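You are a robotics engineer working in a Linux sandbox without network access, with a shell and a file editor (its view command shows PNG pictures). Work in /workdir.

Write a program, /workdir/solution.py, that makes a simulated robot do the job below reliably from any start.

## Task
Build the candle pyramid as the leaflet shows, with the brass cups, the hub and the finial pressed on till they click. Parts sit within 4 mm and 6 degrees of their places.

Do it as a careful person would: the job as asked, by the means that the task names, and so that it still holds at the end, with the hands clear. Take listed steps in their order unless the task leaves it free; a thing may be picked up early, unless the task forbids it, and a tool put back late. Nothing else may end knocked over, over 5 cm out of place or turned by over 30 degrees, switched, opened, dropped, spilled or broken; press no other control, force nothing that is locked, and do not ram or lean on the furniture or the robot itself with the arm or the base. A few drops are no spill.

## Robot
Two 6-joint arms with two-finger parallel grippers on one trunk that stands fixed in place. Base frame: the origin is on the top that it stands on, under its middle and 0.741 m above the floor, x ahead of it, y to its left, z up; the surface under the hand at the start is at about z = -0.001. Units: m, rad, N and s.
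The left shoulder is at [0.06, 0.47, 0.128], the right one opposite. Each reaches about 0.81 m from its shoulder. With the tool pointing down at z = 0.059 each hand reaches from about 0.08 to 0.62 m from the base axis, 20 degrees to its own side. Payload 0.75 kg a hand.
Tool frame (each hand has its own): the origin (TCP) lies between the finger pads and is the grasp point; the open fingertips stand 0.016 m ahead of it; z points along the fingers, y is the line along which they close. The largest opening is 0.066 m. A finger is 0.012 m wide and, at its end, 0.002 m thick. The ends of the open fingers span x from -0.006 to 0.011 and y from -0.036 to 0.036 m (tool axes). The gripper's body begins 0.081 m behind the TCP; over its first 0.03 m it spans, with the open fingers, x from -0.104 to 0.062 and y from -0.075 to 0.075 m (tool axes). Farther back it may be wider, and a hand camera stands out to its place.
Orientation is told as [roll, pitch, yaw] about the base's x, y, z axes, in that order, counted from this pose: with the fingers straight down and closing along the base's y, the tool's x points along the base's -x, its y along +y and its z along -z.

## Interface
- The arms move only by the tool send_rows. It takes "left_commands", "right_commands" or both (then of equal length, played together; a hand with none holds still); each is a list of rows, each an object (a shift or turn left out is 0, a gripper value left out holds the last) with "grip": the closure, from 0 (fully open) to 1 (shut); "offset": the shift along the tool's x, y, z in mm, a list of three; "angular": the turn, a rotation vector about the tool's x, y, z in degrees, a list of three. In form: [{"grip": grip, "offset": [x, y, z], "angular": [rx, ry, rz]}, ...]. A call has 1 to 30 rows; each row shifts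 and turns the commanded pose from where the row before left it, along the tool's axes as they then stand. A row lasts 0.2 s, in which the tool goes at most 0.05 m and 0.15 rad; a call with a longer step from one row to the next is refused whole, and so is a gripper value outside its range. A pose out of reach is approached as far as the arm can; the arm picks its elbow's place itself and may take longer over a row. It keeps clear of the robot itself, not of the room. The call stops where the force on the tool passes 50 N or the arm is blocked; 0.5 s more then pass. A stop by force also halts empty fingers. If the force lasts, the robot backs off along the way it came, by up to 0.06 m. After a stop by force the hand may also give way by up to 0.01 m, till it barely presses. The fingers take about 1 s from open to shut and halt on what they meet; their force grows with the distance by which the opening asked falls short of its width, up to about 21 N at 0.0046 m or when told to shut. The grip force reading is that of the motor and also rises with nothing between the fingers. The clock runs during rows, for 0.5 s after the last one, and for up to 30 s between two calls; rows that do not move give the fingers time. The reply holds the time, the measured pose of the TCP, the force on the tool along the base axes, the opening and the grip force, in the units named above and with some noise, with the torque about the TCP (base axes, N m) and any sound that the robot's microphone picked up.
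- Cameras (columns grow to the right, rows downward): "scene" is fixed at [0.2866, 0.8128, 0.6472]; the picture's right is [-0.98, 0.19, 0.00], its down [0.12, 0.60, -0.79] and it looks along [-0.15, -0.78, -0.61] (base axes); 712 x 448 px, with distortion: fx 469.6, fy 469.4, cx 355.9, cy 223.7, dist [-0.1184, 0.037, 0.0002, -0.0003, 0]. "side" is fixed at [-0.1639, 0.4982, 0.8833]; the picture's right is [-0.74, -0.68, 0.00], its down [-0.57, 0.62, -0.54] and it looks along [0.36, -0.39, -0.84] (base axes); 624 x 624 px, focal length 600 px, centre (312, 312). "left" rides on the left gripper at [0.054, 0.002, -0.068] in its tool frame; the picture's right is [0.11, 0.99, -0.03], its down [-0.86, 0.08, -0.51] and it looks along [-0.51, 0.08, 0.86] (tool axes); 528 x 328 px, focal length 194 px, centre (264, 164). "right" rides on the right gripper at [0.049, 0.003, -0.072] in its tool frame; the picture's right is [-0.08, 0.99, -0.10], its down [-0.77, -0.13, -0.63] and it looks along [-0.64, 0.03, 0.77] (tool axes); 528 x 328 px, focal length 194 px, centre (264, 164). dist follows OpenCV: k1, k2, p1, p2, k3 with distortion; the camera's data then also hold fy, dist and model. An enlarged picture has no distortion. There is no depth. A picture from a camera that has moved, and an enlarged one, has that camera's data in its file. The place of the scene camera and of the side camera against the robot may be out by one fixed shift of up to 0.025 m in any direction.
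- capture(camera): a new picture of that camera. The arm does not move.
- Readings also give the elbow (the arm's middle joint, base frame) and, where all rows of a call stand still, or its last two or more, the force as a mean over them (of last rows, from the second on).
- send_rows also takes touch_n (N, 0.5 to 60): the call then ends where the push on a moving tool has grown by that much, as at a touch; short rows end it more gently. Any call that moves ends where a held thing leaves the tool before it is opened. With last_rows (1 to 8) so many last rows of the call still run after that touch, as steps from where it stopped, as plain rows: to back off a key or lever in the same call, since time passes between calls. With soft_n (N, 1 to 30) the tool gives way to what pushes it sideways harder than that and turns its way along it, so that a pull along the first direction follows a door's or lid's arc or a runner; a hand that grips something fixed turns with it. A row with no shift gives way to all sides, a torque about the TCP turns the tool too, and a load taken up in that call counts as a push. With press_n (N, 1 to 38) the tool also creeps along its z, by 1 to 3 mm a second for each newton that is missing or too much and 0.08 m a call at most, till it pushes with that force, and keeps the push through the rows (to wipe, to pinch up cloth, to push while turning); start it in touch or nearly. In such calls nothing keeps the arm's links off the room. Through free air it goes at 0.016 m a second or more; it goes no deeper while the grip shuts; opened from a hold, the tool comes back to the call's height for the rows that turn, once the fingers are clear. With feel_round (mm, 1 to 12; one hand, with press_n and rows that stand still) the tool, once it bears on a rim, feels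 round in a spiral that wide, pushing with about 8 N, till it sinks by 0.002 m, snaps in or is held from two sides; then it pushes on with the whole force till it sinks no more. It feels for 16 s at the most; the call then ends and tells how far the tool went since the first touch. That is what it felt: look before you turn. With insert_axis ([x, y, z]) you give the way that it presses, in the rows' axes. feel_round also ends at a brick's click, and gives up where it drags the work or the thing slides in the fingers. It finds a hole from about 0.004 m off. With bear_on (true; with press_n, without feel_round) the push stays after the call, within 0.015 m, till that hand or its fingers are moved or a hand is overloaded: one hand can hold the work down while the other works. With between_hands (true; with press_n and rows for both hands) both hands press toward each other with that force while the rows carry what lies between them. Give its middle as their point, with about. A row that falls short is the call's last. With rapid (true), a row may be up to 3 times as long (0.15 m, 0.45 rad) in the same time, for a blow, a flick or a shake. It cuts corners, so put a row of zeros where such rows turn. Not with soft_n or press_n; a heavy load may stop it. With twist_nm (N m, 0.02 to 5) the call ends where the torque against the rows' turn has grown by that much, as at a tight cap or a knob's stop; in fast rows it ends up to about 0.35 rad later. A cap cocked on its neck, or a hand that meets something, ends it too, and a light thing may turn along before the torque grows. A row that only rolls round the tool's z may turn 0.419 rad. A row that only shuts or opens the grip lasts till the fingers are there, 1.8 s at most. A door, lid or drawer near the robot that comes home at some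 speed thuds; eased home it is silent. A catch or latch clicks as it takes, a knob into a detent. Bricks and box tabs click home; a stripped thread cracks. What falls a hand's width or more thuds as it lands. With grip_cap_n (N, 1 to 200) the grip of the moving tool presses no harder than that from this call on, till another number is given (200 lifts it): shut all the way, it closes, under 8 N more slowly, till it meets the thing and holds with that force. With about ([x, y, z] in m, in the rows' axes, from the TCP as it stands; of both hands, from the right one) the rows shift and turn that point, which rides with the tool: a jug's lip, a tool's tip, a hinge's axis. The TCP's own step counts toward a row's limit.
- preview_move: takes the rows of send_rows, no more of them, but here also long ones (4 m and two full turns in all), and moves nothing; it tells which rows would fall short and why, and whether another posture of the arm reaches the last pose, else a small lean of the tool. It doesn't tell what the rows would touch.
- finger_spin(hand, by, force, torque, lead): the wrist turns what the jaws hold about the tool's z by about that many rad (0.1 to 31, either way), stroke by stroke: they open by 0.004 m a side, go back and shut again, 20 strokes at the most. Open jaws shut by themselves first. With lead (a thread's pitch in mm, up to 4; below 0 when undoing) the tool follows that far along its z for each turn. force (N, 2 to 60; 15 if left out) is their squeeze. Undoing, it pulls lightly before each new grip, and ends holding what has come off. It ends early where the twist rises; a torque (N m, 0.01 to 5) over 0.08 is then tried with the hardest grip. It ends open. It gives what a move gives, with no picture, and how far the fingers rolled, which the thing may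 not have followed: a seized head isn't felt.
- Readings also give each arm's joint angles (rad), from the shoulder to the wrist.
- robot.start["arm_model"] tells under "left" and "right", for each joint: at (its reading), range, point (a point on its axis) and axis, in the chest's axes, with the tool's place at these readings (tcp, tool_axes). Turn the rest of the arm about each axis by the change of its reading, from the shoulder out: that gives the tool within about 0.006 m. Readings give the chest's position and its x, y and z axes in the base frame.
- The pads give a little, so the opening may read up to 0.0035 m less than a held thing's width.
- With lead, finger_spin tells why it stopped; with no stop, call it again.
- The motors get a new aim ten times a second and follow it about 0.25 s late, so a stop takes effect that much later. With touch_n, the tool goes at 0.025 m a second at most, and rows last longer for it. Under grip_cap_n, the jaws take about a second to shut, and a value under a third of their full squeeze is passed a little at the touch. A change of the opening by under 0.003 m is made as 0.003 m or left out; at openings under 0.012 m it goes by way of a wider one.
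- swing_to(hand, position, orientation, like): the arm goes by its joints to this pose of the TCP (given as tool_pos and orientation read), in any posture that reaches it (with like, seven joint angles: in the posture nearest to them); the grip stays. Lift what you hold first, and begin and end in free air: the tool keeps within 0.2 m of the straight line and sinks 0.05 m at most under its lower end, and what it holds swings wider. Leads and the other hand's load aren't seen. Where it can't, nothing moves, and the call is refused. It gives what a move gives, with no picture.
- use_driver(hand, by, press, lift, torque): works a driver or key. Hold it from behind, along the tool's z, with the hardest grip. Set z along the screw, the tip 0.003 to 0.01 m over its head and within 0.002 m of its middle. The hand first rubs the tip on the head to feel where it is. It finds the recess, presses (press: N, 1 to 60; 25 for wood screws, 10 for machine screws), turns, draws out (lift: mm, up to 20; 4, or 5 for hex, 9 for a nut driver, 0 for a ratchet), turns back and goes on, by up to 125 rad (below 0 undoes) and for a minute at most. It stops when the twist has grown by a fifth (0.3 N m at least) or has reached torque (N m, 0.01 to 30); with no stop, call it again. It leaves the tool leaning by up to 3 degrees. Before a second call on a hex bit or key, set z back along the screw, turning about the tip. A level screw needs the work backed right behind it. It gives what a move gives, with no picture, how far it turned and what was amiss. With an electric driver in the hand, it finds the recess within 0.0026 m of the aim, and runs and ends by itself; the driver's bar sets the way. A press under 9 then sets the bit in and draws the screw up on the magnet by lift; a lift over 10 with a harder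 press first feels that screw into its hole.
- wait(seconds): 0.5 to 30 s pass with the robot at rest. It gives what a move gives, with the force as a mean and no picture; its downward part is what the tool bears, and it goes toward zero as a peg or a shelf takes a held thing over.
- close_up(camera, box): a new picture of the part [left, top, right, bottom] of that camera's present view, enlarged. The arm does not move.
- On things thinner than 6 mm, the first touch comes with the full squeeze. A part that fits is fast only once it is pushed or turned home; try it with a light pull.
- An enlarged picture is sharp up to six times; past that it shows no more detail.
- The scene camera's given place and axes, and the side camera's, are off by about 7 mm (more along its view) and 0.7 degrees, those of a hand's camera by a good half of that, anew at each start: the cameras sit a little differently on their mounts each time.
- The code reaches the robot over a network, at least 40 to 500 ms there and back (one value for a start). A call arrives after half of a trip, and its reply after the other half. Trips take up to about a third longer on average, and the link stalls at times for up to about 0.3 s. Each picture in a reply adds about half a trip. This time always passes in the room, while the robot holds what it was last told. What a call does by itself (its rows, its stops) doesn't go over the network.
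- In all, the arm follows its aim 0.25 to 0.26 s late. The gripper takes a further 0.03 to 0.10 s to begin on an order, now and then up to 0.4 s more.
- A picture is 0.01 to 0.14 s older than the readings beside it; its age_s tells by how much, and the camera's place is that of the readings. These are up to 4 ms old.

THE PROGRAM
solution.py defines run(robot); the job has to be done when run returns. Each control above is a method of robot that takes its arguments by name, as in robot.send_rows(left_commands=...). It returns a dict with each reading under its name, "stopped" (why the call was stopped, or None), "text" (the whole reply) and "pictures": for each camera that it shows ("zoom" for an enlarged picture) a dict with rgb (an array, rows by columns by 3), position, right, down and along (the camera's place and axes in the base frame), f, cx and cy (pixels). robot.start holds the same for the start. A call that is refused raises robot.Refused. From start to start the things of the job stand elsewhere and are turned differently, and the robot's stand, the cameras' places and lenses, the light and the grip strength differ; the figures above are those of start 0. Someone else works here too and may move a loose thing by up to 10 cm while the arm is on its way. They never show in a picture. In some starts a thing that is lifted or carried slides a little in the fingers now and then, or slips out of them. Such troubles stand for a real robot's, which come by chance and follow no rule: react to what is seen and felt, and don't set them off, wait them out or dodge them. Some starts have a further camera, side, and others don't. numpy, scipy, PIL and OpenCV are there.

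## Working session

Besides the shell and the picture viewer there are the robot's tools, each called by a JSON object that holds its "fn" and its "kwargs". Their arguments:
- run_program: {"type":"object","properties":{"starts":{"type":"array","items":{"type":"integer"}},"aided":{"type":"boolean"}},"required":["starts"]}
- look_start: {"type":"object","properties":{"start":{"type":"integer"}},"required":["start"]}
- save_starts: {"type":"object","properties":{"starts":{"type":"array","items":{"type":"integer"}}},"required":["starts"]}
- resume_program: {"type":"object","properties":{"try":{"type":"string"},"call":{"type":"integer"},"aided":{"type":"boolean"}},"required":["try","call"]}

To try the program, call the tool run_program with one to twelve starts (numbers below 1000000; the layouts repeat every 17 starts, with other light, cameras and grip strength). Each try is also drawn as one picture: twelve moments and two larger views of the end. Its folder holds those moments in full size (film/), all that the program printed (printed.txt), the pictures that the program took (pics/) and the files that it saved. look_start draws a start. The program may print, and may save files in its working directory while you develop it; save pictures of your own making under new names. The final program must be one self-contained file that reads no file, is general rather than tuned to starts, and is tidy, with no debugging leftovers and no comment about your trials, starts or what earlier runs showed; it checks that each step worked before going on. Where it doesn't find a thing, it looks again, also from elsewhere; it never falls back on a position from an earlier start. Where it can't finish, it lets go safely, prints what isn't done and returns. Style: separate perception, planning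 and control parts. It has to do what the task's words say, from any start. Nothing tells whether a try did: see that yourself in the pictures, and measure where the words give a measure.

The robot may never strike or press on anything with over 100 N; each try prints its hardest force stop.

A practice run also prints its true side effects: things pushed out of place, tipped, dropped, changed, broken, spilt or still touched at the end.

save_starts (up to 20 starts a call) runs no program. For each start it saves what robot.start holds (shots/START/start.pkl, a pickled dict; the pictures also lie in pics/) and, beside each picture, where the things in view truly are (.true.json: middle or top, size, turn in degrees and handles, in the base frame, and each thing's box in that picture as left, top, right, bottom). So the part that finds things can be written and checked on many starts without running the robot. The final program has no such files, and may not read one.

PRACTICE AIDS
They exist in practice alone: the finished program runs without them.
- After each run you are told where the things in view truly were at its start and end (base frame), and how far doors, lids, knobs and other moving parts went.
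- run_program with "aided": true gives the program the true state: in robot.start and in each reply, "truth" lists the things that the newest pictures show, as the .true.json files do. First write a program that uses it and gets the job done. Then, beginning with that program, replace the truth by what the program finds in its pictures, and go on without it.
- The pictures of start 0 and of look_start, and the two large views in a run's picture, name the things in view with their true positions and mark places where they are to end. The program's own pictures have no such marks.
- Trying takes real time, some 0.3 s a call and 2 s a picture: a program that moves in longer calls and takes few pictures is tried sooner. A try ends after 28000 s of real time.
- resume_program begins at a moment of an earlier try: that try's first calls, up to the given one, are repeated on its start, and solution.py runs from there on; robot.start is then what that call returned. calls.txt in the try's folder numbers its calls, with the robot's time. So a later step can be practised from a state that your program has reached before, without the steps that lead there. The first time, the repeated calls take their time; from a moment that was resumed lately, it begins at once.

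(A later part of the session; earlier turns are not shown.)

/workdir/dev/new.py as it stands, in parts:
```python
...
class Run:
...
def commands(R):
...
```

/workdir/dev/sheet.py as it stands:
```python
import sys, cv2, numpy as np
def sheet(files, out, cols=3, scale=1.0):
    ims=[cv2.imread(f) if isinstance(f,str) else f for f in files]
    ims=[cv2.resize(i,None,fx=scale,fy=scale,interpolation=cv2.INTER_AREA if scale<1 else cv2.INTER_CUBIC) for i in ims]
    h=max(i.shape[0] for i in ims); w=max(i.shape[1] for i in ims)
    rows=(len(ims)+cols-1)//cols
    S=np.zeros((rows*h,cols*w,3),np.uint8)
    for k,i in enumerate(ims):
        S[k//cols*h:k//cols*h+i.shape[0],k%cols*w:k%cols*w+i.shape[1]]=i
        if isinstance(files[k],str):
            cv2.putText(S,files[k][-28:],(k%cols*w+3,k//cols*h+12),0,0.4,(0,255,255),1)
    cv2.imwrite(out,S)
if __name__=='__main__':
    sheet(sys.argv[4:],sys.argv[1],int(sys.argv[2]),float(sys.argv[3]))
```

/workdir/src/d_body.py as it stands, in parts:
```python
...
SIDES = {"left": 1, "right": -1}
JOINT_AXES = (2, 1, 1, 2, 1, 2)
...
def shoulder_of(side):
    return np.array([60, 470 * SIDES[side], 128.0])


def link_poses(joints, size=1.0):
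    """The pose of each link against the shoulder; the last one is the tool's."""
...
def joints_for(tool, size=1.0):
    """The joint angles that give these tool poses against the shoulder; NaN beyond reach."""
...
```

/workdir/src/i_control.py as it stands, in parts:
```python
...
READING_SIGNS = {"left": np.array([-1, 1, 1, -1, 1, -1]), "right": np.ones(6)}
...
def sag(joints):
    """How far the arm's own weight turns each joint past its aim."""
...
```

View /workdir/runs/015_start22/film.png

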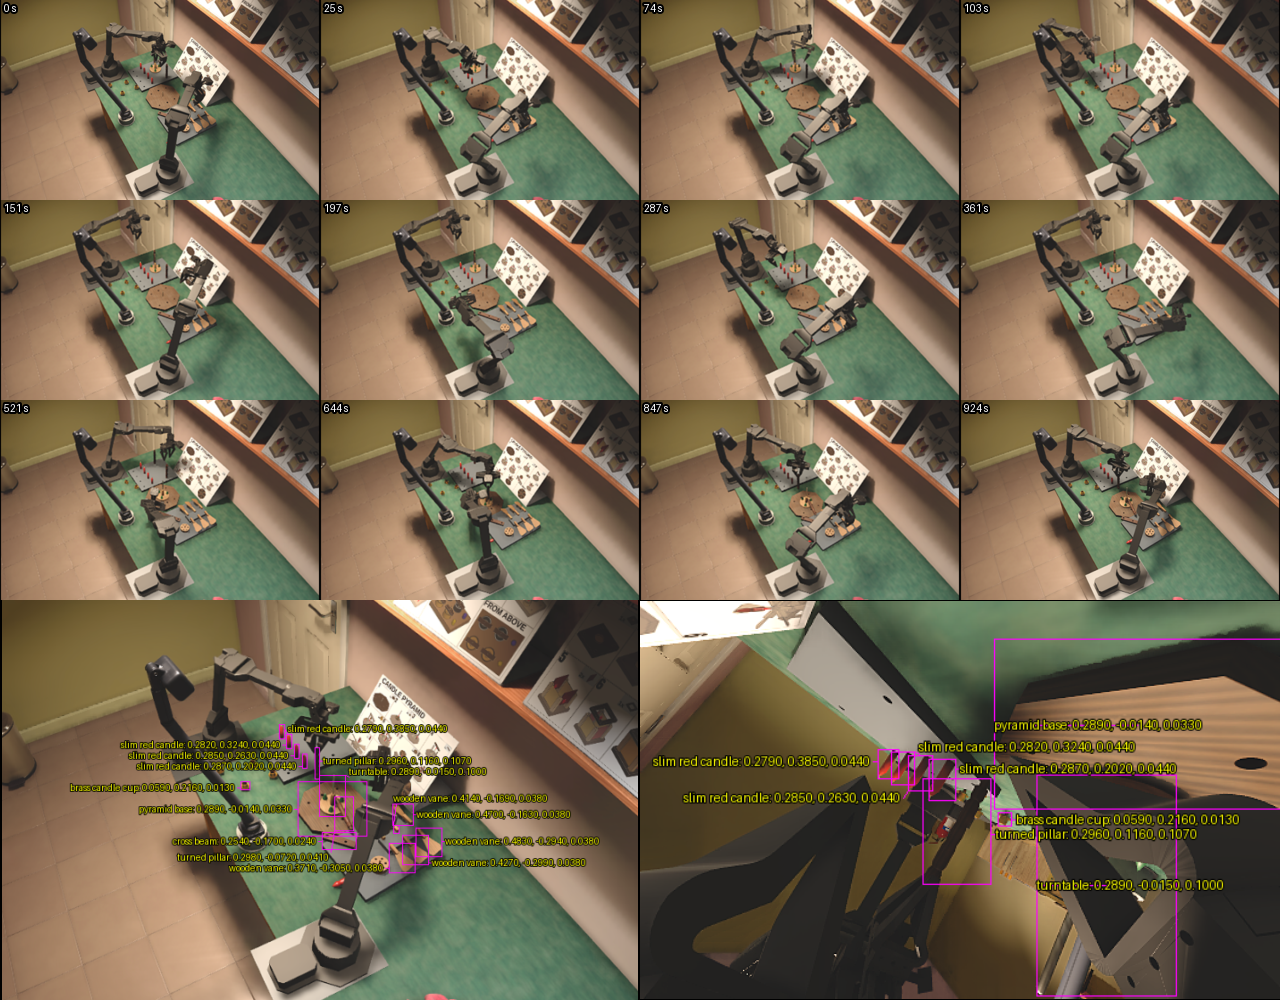

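```bash
cd /workdir/dev && cat > t2.py <<'E'
from new import *
R=Run(sys.argv[1]);lo,hi=int(sys.argv[2]),int(sys.argv[3]);q0=None
for n,h,c,a,r in commands(R):
    if lo<=n<=hi:
        d=np.delete(r[h+'_joint angles'],2)*READING_SIGNS[h]
        if q0 is None:q0=d;print(r['text'],r.keys())
        Lk=np.array(link_poses(a));ax=Lk[range(6),:3,JOINT_AXES];J=np.hstack([np.cross(ax,Lk[5,:3,3]-Lk[:,:3,3])/1000,ax])
        tau=J@np.r_[r[h+'_contact_force'],r[h+'_torque']]
        f=lambda v,k=1:' '.join('%5.*f'%(k,x) for x in v)
        print(n,'%.1f'%r['t'],'cmd',f((c+sag(a)-q0)*1e3),'| read',f((d-q0)*1e3,0),'| tcp',f((link_poses(a)[-1]-link_poses(q0)[-1])[:3,3]),'| tau',f(tau[:3]),f(tau[3:],2))
E
python t2.py 015_start24 156 182
```

```text
t: 463.0
left_tool_pos: [0.2856, 0.0068, 0.1729]
left_orientation: [-0.002, 0.054, -3.028]
left_contact_force: [1.2, -3.8, 0.4]
left_torque: [0.05, 0.06, 0.03]
left_finger_gap: 0.0048
left_gripper_force: 23.4
left_joint angles: [1.138, 0.576, 0.0, 0.911, -0.052, 1.639, -1.894]
left_elbow: [0.149, 0.2761, 0.3469]
right_tool_pos: [0.1624, -0.0957, 0.1115]
right_orientation: [-0.281, -0.852, 1.285]
right_contact_force: [-0.8, -0.2, 1.5]
right_torque: [0.0, -0.04, -0.05]
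right_finger_gap: 0.066
right_gripper_force: 0.1
right_joint angles: [1.536, -0.119, 0.0, 2.398, -1.412, 0.471, 1.576]
right_elbow: [0.061, -0.4461, 0.4331]
left joints allow a turn about the tool's z of: [1.047, -4.887]
chest position: [-0.0001, 0.0, 0.128]
chest axes: [[1.0, 0.0, 0.0], [0.0, 1.0, 0.0], [0.0, 0.0, 1.0]] dict_keys(['stopped', 'text', 't', 'left_tool_pos', 'left_orientation', 'left_contact_force', 'left_torque', 'left_finger_gap', 'left_gripper_force', 'left_joint angles', 'left_elbow', 'right_tool_pos', 'right_orientation', 'right_contact_force', 'right_torque', 'right_finger_gap', 'right_gripper_force', 'right_joint angles', 'right_elbow', "left joints allow a turn about the tool's z of", 'chest position', 'chest axes', 'pictures'])
156 463.0 cmd   0.8  -2.2  12.7  -1.5  -1.8   5.5 | read     0     0     0     0     0     0 | tcp   0.0   0.4   0.1 | tau  -0.3   0.0  -0.7 -0.13 -0.72 -0.03
157 464.3 cmd   0.8  12.9  12.5  -2.0   2.8   5.6 | read     0     2     4     0     3     5 | tcp  -0.3   1.2  -2.2 | tau   0.6  -0.1   0.4  0.16  0.42 -0.02
158 465.5 cmd   0.7  12.8  12.7  -2.8  -1.8   5.5 | read     0     2     4     2     2     5 | tcp  -0.1   0.9  -2.2 | tau  -0.5  -0.5  -0.4 -0.13 -0.08  0.02
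159 466.7 cmd   0.7  13.0  12.4  -3.9  -1.7   5.4 | read     0     2     4     2     2     5 | tcp  -0.1   0.9  -2.2 | tau  -0.0  -0.4  -0.2 -0.01  0.07 -0.02
160 468.0 cmd   0.8  12.8  12.6  -4.8  -2.2   5.5 | read     0     2     4     2     2     5 | tcp  -0.1   0.9  -2.2 | tau   0.2   0.1  -0.1  0.09 -0.13  0.01
161 469.2 cmd   0.7  12.7  12.8  -5.6  -2.6   5.3 | read     0     2    14    -5    -5     5 | tcp  -1.2   0.8  -5.3 | tau   0.0   0.5   0.7  0.01  0.37 -0.00
162 470.5 cmd   0.7 -13.3  12.5  -1.4  -6.6   5.3 | read     0    -7    14     2   -12     5 | tcp   0.3   0.7  -1.3 | tau  -0.1   0.2  -0.9  0.01 -1.04  0.00
163 471.8 cmd   0.8 -13.1  12.1  -3.0  -5.7   5.4 | read     0    -5    14     2   -11     5 | tcp   0.3   0.8  -1.3 | tau  -0.1   0.4  -0.1 -0.08 -0.41  0.03
164 473.0 cmd   0.8 -12.9  11.6  -4.9  -3.0   5.5 | read     0    -5    14     2    -7     5 | tcp  -0.3   1.7  -1.2 | tau  -0.5   0.6  -0.1 -0.22 -0.43  0.03
165 474.2 cmd   0.9 -12.9  11.8  -6.2  -6.5   5.5 | read     0    -5    12    -5    -4     5 | tcp  -1.4   1.5  -0.6 | tau   0.2   0.5   0.4  0.12  0.13  0.00
166 475.5 cmd   0.8 -12.7  11.4  -2.7  -5.7  -4.1 | read     0    -5    12    -3    -4     3 | tcp  -1.0   1.6  -0.5 | tau  -0.1   0.3  -0.3 -0.01 -0.42  0.08
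168 477.0 cmd   0.8   8.7  11.6  -2.6  -8.0  -4.2 | read     0    -4    12    -3    -7     1 | tcp  -0.7   0.7  -2.1 | tau   0.3   0.9   1.7  0.10  1.10  0.03
169 478.2 cmd   0.8   8.7  11.5  -1.6   1.2  -4.1 | read     0    -4    12    -3    -5     1 | tcp  -0.9   1.2  -2.1 | tau  -0.1   0.5   0.5 -0.02  0.22  0.07
170 479.5 cmd   0.8   8.7  11.6  -0.8  -8.6  -4.0 | read     0    -2    12     0    -5     0 | tcp  -0.4   1.1  -2.6 | tau  -0.0   0.9   1.5 -0.06  0.98  0.02
171 480.7 cmd   0.8   8.8  11.4  -4.7  -0.8  -4.1 | read     0    -2    12     0    -2    -2 | tcp  -0.8   1.8  -2.6 | tau   0.1   0.4   1.1  0.02  0.83 -0.03
172 482.0 cmd   0.8   8.6  11.8  -5.5  -5.7  -4.2 | read     0    -2    12    -3    -5    -2 | tcp  -0.8   0.9  -2.6 | tau  -0.1  -0.4  -0.0 -0.02  0.25  0.00
173 483.2 cmd   0.7   8.6  11.8  -2.2  -5.7  -4.2 | read     0    -2    12    -3    -5    -2 | tcp  -0.8   0.9  -2.6 | tau  -0.1   0.4   0.8 -0.07  0.54  0.01
174 484.4 cmd   0.7   8.7  11.6  -1.1  -5.7  -4.2 | read     0    -2    12    -3    -5    -2 | tcp  -0.8   0.9  -2.6 | tau  -0.0   0.7   1.0 -0.02  0.62  0.02
175 485.6 cmd   0.7   8.9  11.2  -0.3  -5.7  -4.1 | read     0    -2    12     0    -7    -2 | tcp  -0.4   1.0  -2.6 | tau  -0.7   0.5   0.5 -0.33  0.27  0.03
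176 486.9 cmd   0.7   8.9  11.2  -4.1  -3.4  -4.2 | read     0    -2    11     0     2    -2 | tcp  -0.8   2.1  -2.1 | tau   0.1   0.7   1.7 -0.02  1.25  0.01
177 488.1 cmd   0.6   9.2  10.9  -5.4  -4.6  -4.4 | read     0     0     9    -3    -5    -2 | tcp  -0.7   0.4  -2.3 | tau  -0.3  -0.0  -0.2 -0.10 -0.09 -0.03
178 489.4 cmd   0.5  14.3  10.4  -0.9  -5.0  -4.4 | read     0     0     9    -3    -5    -2 | tcp  -0.8   0.5  -2.7 | tau  -0.2   0.6   0.9 -0.14  0.62  0.00
179 490.6 cmd   0.5  18.4  11.8  -1.0  -4.5  -4.3 | read     0     9     9     0     2    -2 | tcp  -0.7   1.6  -6.6 | tau  -0.3   0.8   1.2 -0.17  0.71 -0.01
180 491.8 cmd   0.5  22.9  10.0  -4.5  -4.9  -4.4 | read     0     9     9     0    -4    -2 | tcp  -0.2   0.5  -6.8 | tau   0.4   0.0   0.3  0.13  0.29 -0.02
181 493.2 cmd   0.4  26.4  11.7  -4.3  -4.6  -4.5 | read     0    10    12     0   -11    -2 | tcp  -0.1  -0.1  -9.8 | tau   0.3  -0.5  -0.7  0.10 -0.43 -0.03
182 494.4 cmd   0.4  25.7   9.8  -3.7 -11.3  -4.5 | read     0    16     9    -1   -11    -2 | tcp   0.1  -1.4 -10.9 | tau   0.3  -0.5  -0.4  0.13 -0.06 -0.02
```

```bash
cd /workdir && awk '/DONE.*turntable/{f=1} f' runs/015_start22/debug.txt | grep -v "edge.*None" | cut -c1-160 | head -60
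```

```text
 DONE 181 turntable [ 0.1  0.4  2.8 -0.5 -0.4  0. ]
   see pillar [184, 186] q=0.86 moved [-0.2 -0.  -0.1] tilt 0.2 turn 0.2
 PLAN 186 pillar left (0, 122) lean 9/9 seat [284. -10.   4.]
    gap 189 left 29.9 -> 30.0 nominal 28.4
   see pillar [190] q=0.87 moved [-0.1 -0.1 -0.1] tilt 0.1 turn 0.0
    gap 210 left 0 -> 15.5 nominal 14.6
      edge 211 0 [0. 0. 3.] -> [ 1.7 -0.4  0.8] [-0.  -0.2  0. ] cmd [ 0 -9  0 -1  2  0] did [ 0 -4 -1 -1  8 -1] F [ 3 -2 -1]
      edge 212 0 [ 1.7 -0.4  4.8] -> [1.4 0.2 1.9] [0.3 0.1 0. ] cmd [ 0 -9  0  0 -3  0] did [ 0 -8  1 -2  0  1] F [ 1 -1  0]
      edge 213 0 [1.4 0.2 5.9] -> [ 0.9 -0.8  0.4] [-0.2 -0.2  0.1] cmd [  0  32 -39   0  36 -12] did [  0   7 -31   5  32  -5] F [-4  2 -1]
      edge 214 0 [ 0.9 -0.8  4.4] -> [ 0.2 -0.4  1.1] [0.  0.2 0. ] cmd [  0 -31   0   3  -3   0] did [ 0 -7 -2  0  1 -2] F [ 0  0 -2]
   see pillar [216] q=0.76 moved [ 1.1 -0.8 -0.4] tilt 1.1 turn 0.3
 PLAN 216 pillar left (0, 122) lean 9/9 seat [284. -10.   4.]
   see pillar [218] q=0.74 moved [ 0.4 -0.1 -0.2] tilt 0.3 turn 0.1
   see base [218, 222, 224] q=0.82 moved [-0.  -0.1  0. ] tilt 0.0 turn 0.0
   see pillar [222, 224] q=0.75 moved [ 0.2  0.  -0.2] tilt 9.8 turn 0.0
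   see pillar [243] q=0.22 moved [0. 0. 0.] tilt 1.5 turn 0.0
   see base [243] q=0.04 moved [0. 0. 0.] tilt 0.0 turn 0.0
      edge 254 0.0 [ 1.3  0.1 -2.5] -> [1.3 0.2 3.6] [-0.3 -0.8  0.1] cmd [ 0 65  0  3 -4  0] did [  1   6  12  -2 -13   5] F [-1  2 15]
      edge 255 0.0 [ 1.3  0.2 -2.5] -> [ 1.1 -0.2 -2.3] [ 0.4 -0.3 -0.1] cmd [  0 -77  65  -2 -43   9] did [  0 -28  49   0 -38   3] F [ 3 -6  4]
      edge 256 1.5 [ 1.1 -0.2 -2.5] -> [ 0.1  1.4 -2.1] [ 0.9 -0.2 -0.2] cmd [ 0 59  2  0 -8  0] did [  2  -3   7  -3 -12   0] F [-3  6 19]
      edge 257 3.0 [ 0.1  1.4 -2.5] -> [ 0.1  1.5 -2.5] [ 0.9 -0.2 -0.3] cmd [ 0  0  2 -2 -3  0] did [ 0  0  0  0  0 -2] F [-3  5 19]
      edge 258 4.5 [ 0.1  1.5 -2.5] -> [-0.2  2.1 -2.5] [ 1.  -0.1 -0.4] cmd [0 3 2 1 1 0] did [ 0  0  0  0 -2  0] F [ 1  3 20]
      edge 259 6.0 [-0.2  2.1 -2.5] -> [ 0.1  2.5 -2.5] [ 1.1 -0.2 -0. ] cmd [0 3 2 1 0 0] did [ 0  0  0 -2  0  6] F [-1  4 21]
    sink 259 left 0.9 z 11.9
      edge 260 0.0 [ 0.1  2.5 -2.5] -> [ 0.3  2.4 -2.5] [ 0.9 -0.3  0.1] cmd [  0 -11  -7  -3   0   0] did [ 0  5 -8  0  7  0] F [-2  7 15]
      edge 261 1.5 [ 0.3  2.4 -2.5] -> [ 0.5  3.3 -2.2] [ 1.1 -0.4 -0. ] cmd [0 8 1 1 7 0] did [ 1  0  1 -3 -4 -1] F [-2  4 20]
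      edge 262 3.0 [ 0.5  3.3 -2.5] -> [ 0.8  3.1 -2.5] [ 1.1 -0.5 -0. ] cmd [ 0  2  2 -1 -1  0] did [ 0  1 -2 -1  2  0] F [ 0  3 21]
    sink 262 left 13.6 z 11.6
    gap 264 left 29.9 -> 29.5 nominal 27.9
   see pillar [266, 267] q=0.23 moved [0. 0. 0.] tilt 0.0 turn 0.0
 DONE 267 pillar [ 0.  0.  0. -0. -0. -0.]
   see pillar [271, 273] q=0.88 moved [-0.1 -1.2 -0.2] tilt 0.1 turn 0.5
 PLAN 273 pillar left (0, 122) lean 0/0 seat [279. 110.   4.]
    gap 276 left 29.9 -> 29.5 nominal 27.9
   see pillar [277] q=0.78 moved [ 0. -0. -0.] tilt 0.1 turn 0.0
    gap 291 left 0 -> 15.5 nominal 14.6
      edge 292 0 [0. 0. 3.] -> [ 0.4 -0.2 -0.2] [0.1 0.3 0. ] cmd [  0 -26   0  -2   6   0] did [  1 -11   1   0   4   1] F [2 0 0]
      edge 293 0 [ 0.4 -0.2  3.8] -> [-0.2  1.2 -0.8] [ 0.2 -0.  -0.1] cmd [  0  21 -29   0  21  -9] did [  0   5 -22  -4  23  -1] F [-3  0 -2]
      edge 294 0 [-0.2  1.2  3.2] -> [-0.4  1.3 -0.1] [ 0.3  0.3 -0.2] cmd [  0 -27   0   1   7   0] did [ 0 -9 -2  0  4 -2] F [ 0 -1 -2]
      edge 295 0 [-0.4  1.3  3.9] -> [ 1.1  1.3 -0.7] [ 0.4  0.5 -0.3] cmd [  0 -10   0   0   5   0] did [ -1 -13  -1   0  10  -3] F [ 1  0 -2]
   see pillar [297] q=0.69 moved [ 0.4  0.4 -0.3] tilt 0.7 turn 0.3
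 PLAN 297 pillar left (0, 122) lean 0/0 seat [279. 110.   4.]
   see pillar [300] q=0.71 moved [-0.  -0.  -0.1] tilt 0.2 turn 0.0
   see base [300, 302, 307] q=0.26 moved [0. 0. 0.] tilt 0.0 turn 0.0
Trying again, as the base is not where it should be.
 PLAN 307 pillar left (0, 122) lean 0/0 seat [279. 110.   4.]
   see pillar [310] q=0.70 moved [-0.1 -0.1 -0.1] tilt 0.2 turn 0.0
   see base [310, 312, 316] q=0.35 moved [0. 0. 0.] tilt 0.0 turn 0.0
Trying again, as the base is not where it should be.
 PLAN 316 pillar left (0, 122) lean 0/0 seat [279. 110.   4.]
   see pillar [319] q=0.63 moved [-0.  0.  0.] tilt 0.4 turn 0.0
   see base [319, 321, 324] q=0.25 moved [0. 0. 0.] tilt 0.0 turn 0.0
Trying again, as the base is not where it should be.
 PLAN 324 pillar left (0, 122) lean 0/0 seat [279. 110.   4.]
   see pillar [326] q=0.63 moved [-0.  0. -0.] tilt 0.3 turn 0.0
   see base [326, 329, 332] q=0.25 moved [0. 0. 0.] tilt 0.0 turn 0.0
Trying again, as the base is not where it should be.
 PLAN 332 pillar left (0, 122) lean 0/0 seat [279. 110.   4.]
   see pillar [334] q=0.62 moved [0. 0. 0.] tilt 0.2 turn 0.0
   see base [334, 336, 338] q=0.26 moved [0. 0. 0.] tilt 0.0 turn 0.0
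```

```bash
cd /workdir/dev && cat > t3.py <<'E'
from new import *
R=Run(sys.argv[1]);lo,hi=int(sys.argv[2]),int(sys.argv[3])
rows={n:t for n,k,t,r in R.L if k=='send_rows'}
for n,h,c,a,r in commands(R):
    if lo<=n<=hi:
        print(n,h,len(list(rows[n].values())[0]) if n in rows else 'swing',r['t'],'err',((a-c-sag(a))*1e3).round().astype(int),*[(np.array(r[s+'_tool_pos'])*1e3).round().astype(int) for s in SIDES],*[np.array(r[s+'_contact_force']).round().astype(int) for s in SIDES],r['stopped'] or '',[l[:200] for l in r['text'].splitlines() if not l.startswith(('left','right','t:','chest'))])
E
python t3.py 015_start22 217 231; grep -n "fell short" -B3 ../runs/015_start24/debug.txt | cut -c1-150
cat > t4.py <<'E'
from new import *
D=[]
for name in ('015_start24','015_start22'):
    R=Run(name);rows={n:len(list(t.values())[0]) for n,k,t,r in R.L if k=='send_rows'}
    for n,h,c,a,r in commands(R):
        d=np.delete(r[h+'_joint angles'],2)*READING_SIGNS[h]
        if rows.get(n)==3 and abs(d-c-sag(a)).max()<.025:D.append((h,c,d-c-sag(a)))
e=np.array([d[2] for d in D])*1e3;print(len(D),e.std(0))
for res in (.5,1,2):
    P=[]
    for h,c,_ in D:
        T=link_poses(c)[-1];T[:3,3]=np.round((T[:3,3]+shoulder_of(h))/res)*res-shoulder_of(h);P.append((joints_for(T)-c)*1e3)
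    P=np.array(P);print(res,P.std(0),[round(np.corrcoef(P[:,j],e[:,j])[0,1],2) for j in range(6)])
E
python t4.py
```

```text
217 left 29 566.5 err [-2  1  0 -1 -1 -1] [299 -10 170] [191 -55 121] [2 0 0] [0 0 2]  []
219 left 30 573.6 err [-8  4 -4  3 -3  6] [274 424 308] [191 -55 121] [ 2 -1  2] [-1  1  1]  []
220 left 2 574.6 err [-2  6 -8  0  2  5] [274 426 308] [191 -55 121] [2 0 1] [1 0 2]  []
221 right 19 579.1 err [ 5 -3 -5 -5  1  7] [274 426 308] [ 245 -116  119] [ 1 -1  1] [0 1 0]  []
223 right 26 585.1 err [ 2 -9  3  1  3 -7] [273 426 308] [226 -24  80] [2 0 0] [-1 -2  0]  []
225 left 30 592.1 err [ 5 -4 -9  2 -1 -7] [279 367 288] [226 -24  80] [0 0 2] [-1 -2  0]  []
226 left 30 598.7 err [ 6 -7  7  0  0 -5] [282 300 266] [226 -24  80] [-2  2 -2] [-1 -2  0]  []
227 left 30 605.4 err [  9 -11   9   0   1  -1] [287 230 242] [226 -24  80] [-3  2 -2] [-1 -2  0]  []
228 left 30 612.0 err [  1  -9   5   4   5 -14] [290 159 220] [226 -24  80] [-3  3 -2] [ 0 -2  1]  []
229 left 30 618.6 err [  3 -17  13   1   0  -5] [293  98 200] [226 -24  80] [-2  3 -2] [ 0 -2  0]  []
230 left 30 625.2 err [ 12 -17  10   7   5 -11] [300  49 184] [226 -24  80] [-2  6  0] [-1 -2  0]  []
231 left 30 631.8 err [ 16 -18   3   6   8  -6] [305   7 173] [226 -24  80] [-1  6  4] [ 0 -3  1]  []
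373-      edge 494 0 [-0.3  0.1  3.8] -> [-0.4  1.3 -0.5] [ 0.3  0.2 -0.3] cmd [  0 -31   0   0  14   0] did [ -1 -16  -4  -4  11  -3] F [ 0 -1 -2]
374-   see cup [496] q=0.82 moved [-0.4 -0.  -0. ] tilt 0.7 turn 0.4
375- PLAN 496 cup left (0, 23) lean 0/0 lay-by [135. -65.   0.]
376:Trying again, as the left arm fell short of its goal.
--
383-    gap 507 left 32.6 -> 32.4 nominal 32.5
384-   see cup [510, 511] q=0.00 moved [0. 0. 0.] tilt 0.3 turn 0.0
385-   finds cup 511 []
386:Trying again, as the right arm fell short of its goal.
362 [ 3.14 10.74  4.46  2.63  3.84  3.02]
0.5 [0.35 0.58 1.04 0.07 0.64 0.37] [np.float64(0.04), np.float64(-0.12), np.float64(-0.06), np.float64(-0.03), np.float64(0.08), np.float64(0.11)]
1 [0.72 1.13 1.92 0.15 1.16 0.74] [np.float64(-0.05), np.float64(-0.07), np.float64(-0.02), np.float64(-0.04), np.float64(0.02), np.float64(-0.06)]
2 [1.4  2.13 3.74 0.28 2.24 1.46] [np.float64(0.09), np.float64(0.06), np.float64(0.02), np.float64(0.08), np.float64(0.03), np.float64(0.01)]
```

```bash
cd /workdir && wc -l src/*.py dev/*.py && cat mk.sh && cat src/a_geometry.py src/b_solids.py
```

```text
   149 src/a_geometry.py
   173 src/b_solids.py
   143 src/c_kit.py
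    78 src/d_body.py
   191 src/e_belief.py
   210 src/f_pictures.py
   181 src/g_finding.py
   255 src/h_planning.py
   188 src/i_control.py
   139 src/j_job.py
   181 src/k_build.py
     9 dev/an2.py
    21 dev/an3.py
    20 dev/an4.py
     3 dev/cal0.py
    38 dev/calfit.py
    58 dev/carm.py
    12 dev/col.py
    14 dev/colt.py
    31 dev/exp1.py
    18 dev/exp2.py
    18 dev/exp3.py
    29 dev/exp4.py
    41 dev/exp5.py
    58 dev/exp6.py
    91 dev/fit0.py
    21 dev/fric.py
    10 dev/hand.py
    88 dev/kin.py
    27 dev/leaf.py
     3 dev/lib.py
    14 dev/mkcal.py
    33 dev/new.py
    19 dev/pf1.py
    24 dev/pf2.py
    52 dev/pfit.py
    19 dev/pl.py
    16 dev/prof.py
    11 dev/rect.py
    14 dev/sheet.py
     2 dev/sub.py
    22 dev/sv.py
    13 dev/t.py
    10 dev/t2.py
     6 dev/t3.py
    13 dev/t4.py
    88 dev/tail.py
    39 dev/tail2.py
  2893 total
#!/bin/bash
# mk.sh final | mk.sh [extra dev files]
cd /workdir
if [ "$1" = final ]; then cat src/*.py > solution.py; else cat src/*.py dev/tail.py $(ls dev/tail2.py 2>/dev/null) "$@" > solution.py; fi
python -c "import ast;ast.parse(open('solution.py').read())"; wc -l solution.py
"""Builds the candle pyramid.

The hand cameras match models of the parts to their pictures. From these sightings the
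program calibrates both arms and keeps a map of all things. One arm carries a part while
the other looks on from the side.

Lengths are millimetres of the kit at its nominal size, with the table top at z = 0; the
size of the robot in these units is one of the calibrated values. Poses are 4 x 4 matrices.
"""
import itertools
import math
from collections import namedtuple
from dataclasses import dataclass
from functools import cached_property, partial

import cv2
import numpy as np
from scipy.spatial import ConvexHull
from scipy.spatial.transform import Rotation

DEG = math.pi / 180
UP = np.array([0.0, 0.0, 1.0])
norm = np.linalg.norm
dice = np.random.default_rng(0)


# ======================================================================================
# Geometry. A twist is a small motion: three shifts, then a rotation vector.
# ======================================================================================

def skew(v):
    return np.array([[0, -v[2], v[1]], [v[2], 0, -v[0]], [-v[1], v[0], 0]], float)


def turn(vector):
    result, angle = np.eye(4), norm(vector)
    if angle > 1e-12:
        k = skew(vector) / angle
        result[:3, :3] += math.sin(angle) * k + (1 - math.cos(angle)) * k @ k
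    return result


def turn_about(axis, angle):
    """The turn, or stack of turns, about the axis with this index."""
    result = np.zeros(np.shape(angle) + (4, 4))
    i, j = (axis + 1) % 3, (axis + 2) % 3
    result[..., axis, axis] = result[..., 3, 3] = 1
    result[..., i, i] = result[..., j, j] = np.cos(angle)
    result[..., j, i] = np.sin(angle)
    result[..., i, j] = -result[..., j, i]
    return result


turn_x, turn_y, turn_z = (partial(turn_about, axis) for axis in range(3))


def spins(count):
    return turn_z(np.arange(count) * 2 * math.pi / count)


def shift(x, y, z):
    return np.array([[1, 0, 0, x], [0, 1, 0, y], [0, 0, 1, z], [0, 0, 0, 1.0]])


def rise(z):
    return shift(0, 0, z)


def nudge(twist):
    result = turn(twist[3:])
    result[:3, 3] = twist[:3]
    return result


def twist_of(pose):
    r = pose[:3, :3]
    axis = np.array([r[2, 1] - r[1, 2], r[0, 2] - r[2, 0], r[1, 0] - r[0, 1]]) / 2
    sine, cosine = norm(axis), (r[0, 0] + r[1, 1] + r[2, 2] - 1) / 2
    if cosine < -0.99:
        axis = Rotation.from_matrix(r).as_rotvec()
    elif sine > 1e-12:
        axis *= math.atan2(sine, cosine) / sine
    return np.concatenate([pose[:3, 3], axis])


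def inverse(pose):
    return np.linalg.inv(pose)


def apply(pose, points):
    """Moves points by a pose; a stack of poses gives a stack of point sets."""
    if pose.ndim == 2:
        return points @ pose[:3, :3].T + pose[:3, 3]
    return points @ pose[..., :3, :3].swapaxes(-1, -2) + pose[..., None, :3, 3]


def adjoint(pose):
    """Carries a twist from the pose's own frame into the outer frame."""
    result = np.zeros((6, 6))
    result[:3, :3] = result[3:, 3:] = pose[:3, :3]
    result[:3, 3:] = skew(pose[:3, 3]) @ pose[:3, :3]
    return result


def doubt(mm, degrees, frame=np.eye(4)):
    """The covariance of a twist with these deviations along and about the frame's axes."""
    root = adjoint(frame) * np.r_[np.ones(3) * mm, np.ones(3) * degrees * DEG]
    return root @ root.T


def unit(v):
    return v / (norm(v, axis=-1, keepdims=True) + 1e-12)


def angle_between(a, b):
    return math.acos(min(1.0, max(-1.0, float(unit(a) @ unit(b)))))


def turn_onto(a, b):
    """The shortest turn that brings direction a onto direction b."""
    return turn(unit(skew(a) @ b + [1e-9, 0, 0]) * angle_between(a, b))


def spread(a, b, step):
    """Evenly spaced points between a and b, without the ends."""
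    count = max(1, int(round(norm(np.subtract(b, a)) / step)))
    return np.asarray(a) + np.outer((np.arange(count) + 0.5) / count, np.subtract(b, a))


def lattice(*axes):
    return np.stack(np.meshgrid(*axes, indexing="ij"), -1).reshape(-1, len(axes)).astype(float)


def first_in_cells(points, size):
    cells = np.floor(points / size).astype(np.int64) @ np.array([1, 1 << 16, 1 << 32])
    return np.sort(np.unique(cells, return_index=True)[1])


def thinned(points, size):
    return points[first_in_cells(points, size)]


def scattered(points, count):
    """A few of the points, far apart from each other."""
    chosen, gaps = [], norm(points - points.mean(0), axis=1) + 1e6
    for _ in range(count):
        chosen.append(points[gaps.argmax()])
        gaps = np.minimum(gaps, norm(points - chosen[-1], axis=1))
    return np.array(chosen)


# ======================================================================================
# Solids. An edge sample is a row of point, tangent and the normals of the two faces that
# meet there.
# ======================================================================================

def ring_samples(centre, radius, first, second, step):
    count = max(12, int(2 * math.pi * radius / step))
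    angles = np.arange(count) * 2 * math.pi / count
    out = np.stack([np.cos(angles), np.sin(angles), np.zeros(count)], 1)
    return np.hstack([centre + radius * out, np.cross(UP, out),
                      first[0] * out + first[1] * UP, second[0] * out + second[1] * UP])


def line_samples(a, b, first, second, step):
    points = spread(a, b, step)
    return np.hstack([points, np.tile(np.r_[unit(b - a), first, second], (len(points), 1))])


class Turned:
    """A round solid, given by its (radius, height) profile from the bottom up."""

    def __init__(self, profile, step=1.0):
        self.profile = np.array([(0, profile[0][1]), *profile, (0, profile[-1][1])], float)
        self.run = np.diff(self.profile, axis=0)
        normals = unit(self.run[:, ::-1] * [1, -1])
        self.edges = np.vstack([np.zeros((0, 12))] + [
            ring_samples(z * UP, r, below, above, step)
            for (r, z), below, above in zip(self.profile[1:], normals, normals[1:])
            if r > 1 and below @ above < 0.85])
        self.flank = np.array([(*point, *n) for a, b, n in zip(self.profile, self.profile[1:], normals)
                               if n[0] > 0.2 for point in spread(a, b, step)])

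    def outline(self, eye):
        x, y, height = eye
        r, z, out, climb = self.flank.T
        cosine = (r - climb / out * (height - z)) / (math.hypot(x, y) + 1e-9)
        r, z, out, climb, cosine = (np.tile(v[abs(cosine) < 1], 2) for v in (r, z, out, climb, cosine))
        angles = math.atan2(y, x) + np.arccos(cosine) * np.repeat([1, -1], len(r) // 2)
        c, s = np.cos(angles), np.sin(angles)
        sides = np.stack([r * c, r * s, z, -climb * c, -climb * s, out,
                          out * c, out * s, climb, out * c, out * s, climb], 1)
        return np.vstack([self.edges, sides])

    def hides(self, points, eye, margin):
        tall = self.run[:, 1] > 1e-6
        (r0, z0), (dr, dz) = self.profile[:-1][tall].T, self.run[tall].T
        ray = eye - points
        climb = np.where(abs(ray[:, 2:]) < 1e-6, 1e-6, ray[:, 2:])
        enter, leave = (z0 - margin - points[:, 2:]) / climb, (z0 + dz + margin - points[:, 2:]) / climb
        low, high = np.maximum(np.minimum(enter, leave), 0), np.minimum(np.maximum(enter, leave), 1)
        radius, growth = r0 + margin + dr / dz * (points[:, 2:] - z0), dr / dz * climb
        a = (ray[:, :2] ** 2).sum(1)[:, None] - growth ** 2
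        b = (ray[:, :2] * points[:, :2]).sum(1)[:, None] - radius * growth
        c = (points[:, :2] ** 2).sum(1)[:, None] - radius ** 2
        nearest = np.clip(-b / np.maximum(a, 1e-9), low, high)
        inside = np.minimum.reduce([(a * t + 2 * b) * t + c for t in (low, high, nearest)]) < 0
        return (inside & (low < high)).any(1)

    def distance(self, points):
        r, z = np.hypot(points[:, 0], points[:, 1]), points[:, 2]
        dr, dz = r[:, None] - self.profile[:-1, 0], z[:, None] - self.profile[:-1, 1]
        t = np.clip((dr * self.run[:, 0] + dz * self.run[:, 1]) / ((self.run ** 2).sum(1) + 1e-9), 0, 1)
        gap = np.sqrt(((dr - t * self.run[:, 0]) ** 2 + (dz - t * self.run[:, 1]) ** 2).min(1))
        inside = r < np.interp(z, self.profile[1:-1, 1], self.profile[1:-1, 0], -1, -1)
        return np.where(inside, -gap, gap)

    def skin(self, step):
        levels = [self.profile[1:-1]] + [spread(a, a + run, step) for a, run in zip(self.profile, self.run)
                                         if norm(run) > step]
        return np.vstack([ring_samples(z * UP, r, (0, 0), (0, 0), step)[:, :3]
                          for r, z in np.vstack(levels)])


class Block:
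    """A convex solid, given by its corners."""

    def __init__(self, corners, step=1.0):
        self.corners = np.array(corners, float)
        hull = ConvexHull(self.corners)
        self.triangles = self.corners[hull.simplices]
        self.faces = np.unique(hull.equations.round(5), axis=0)
        normals = hull.equations[:, :3]
        self.lines = [(*self.corners[np.delete(hull.simplices[i], k)], normals[i], normals[j])
                      for i, others in enumerate(hull.neighbors) for k, j in enumerate(others)
                      if j > i and normals[i] @ normals[j] < 0.9999]
        self.edges = np.vstack([line_samples(*line, step) for line in self.lines])

    def outline(self, eye):
        return self.edges

    def hides(self, points, eye, margin):
        height = points @ self.faces[:, :3].T + self.faces[:, 3] - margin
        slope = (eye - points) @ self.faces[:, :3].T
        slope[abs(slope) < 1e-9] = 1e-9
        crossing = -height / slope
        return np.where(slope < 0, crossing, 0).max(1, initial=0) < np.where(slope > 0, crossing, 1).min(1, initial=1)

    def distance(self, points):
        return (points @ self.faces[:, :3].T + self.faces[:, 3]).max(1)

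    def skin(self, step):
        rims = [spread(a, b, step) for a, b, _, _ in self.lines]
        faces = [spread(a, end, step) for a, b, c in self.triangles for end in spread(b, c, step)]
        return np.vstack([self.corners, thinned(np.vstack(rims + faces), step)])


def box(xs, ys, zs, step=1.0):
    return Block(lattice(xs, ys, zs), step)


def round_hole(x, y, z, radius, facing=1):
    return ring_samples(np.array([x, y, z], float), radius, (0, facing), (-1, 0), 0.8)


def square_hole(pose, half):
    corners = apply(pose, np.array([(1, 1, 0), (-1, 1, 0), (-1, -1, 0), (1, -1, 0)]) * float(half))
    return np.vstack([line_samples(a, b, UP, unit(pose[:3, 3] - (a + b) / 2), 0.8)[1:-1]
                      for a, b in zip(corners, np.roll(corners, -1, 0))])


RIM, CREASE, HOLE = range(3)


class Shape:
    """Solids and hole mouths that move as one. `bulk` takes up room but is not looked for."""

    def __init__(self, solids, holes=(), bulk=(), grain=5.0):
        self.solids, self.volumes, self.grain = solids, [*solids, *bulk], grain
        self.holes = np.vstack([np.zeros((0, 12)), *holes])
        self.skin = np.vstack([solid.skin(grain) for solid in self.volumes])
        self.centre = (self.skin.min(0) + self.skin.max(0)) / 2
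        self.extent = self.skin.max(0) - self.centre
        self.radius = norm(self.skin - self.centre, axis=1).max()

    def distance(self, points):
        return np.minimum.reduce([solid.distance(points) for solid in self.volumes])

    def hides(self, points, eye, margin):
        """Which of the points the shape hides from the eye."""
        hidden = np.zeros(len(points), bool)
        ray, offset = eye - points, self.centre - points
        t = np.clip((ray * offset).sum(1) / (ray ** 2).sum(1), 0, 1)
        near = np.flatnonzero(norm(offset - t[:, None] * ray, axis=1) < self.radius + margin + 1)
        if len(near):
            for solid in self.solids:
                hidden[near] |= solid.hides(points[near], eye, margin)
        return hidden

    def edges(self, eye, spacing):
        """The edges seen from the eye, no denser than the angle `spacing`.

        Gives their points, the normals of their planes of sight and their sorts.
        """
        rows = np.vstack([solid.outline(eye) for solid in self.solids] + [self.holes])
        sight = unit(eye - rows[:, :3])
        first, second = (sight * rows[:, 6:9]).sum(1), (sight * rows[:, 9:]).sum(1)
        sharp = (rows[:, 6:9] * rows[:, 9:]).sum(1) < 0.85
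        sorts = np.where(np.minimum(first, second) > 1e-4, CREASE, RIM)
        sorts[len(rows) - len(self.holes):] = HOLE
        normals = np.cross(sight, rows[:, 3:6])
        seen = np.where(sorts == HOLE, first > 0.15, np.maximum(first, second) > -1e-4)
        seen &= (sorts != CREASE) | (sharp & (np.minimum(first, second) > 0.12))
        keep = np.flatnonzero(seen & (norm(normals, axis=1) > 0.1))
        keep = keep[first_in_cells(rows[keep, :3], spacing * norm(eye - self.centre) / 2)]
        keep = keep[~self.hides(rows[keep, :3] + 0.3 * sight[keep], eye, -0.04)]
        keep = keep[np.argsort(sorts[keep] == CREASE, kind="stable")]
        keep = keep[first_in_cells(sight[keep], spacing)]
        return rows[keep, :3], unit(normals[keep]), sorts[keep]


Body = namedtuple("Body", "owner shape pose")
```

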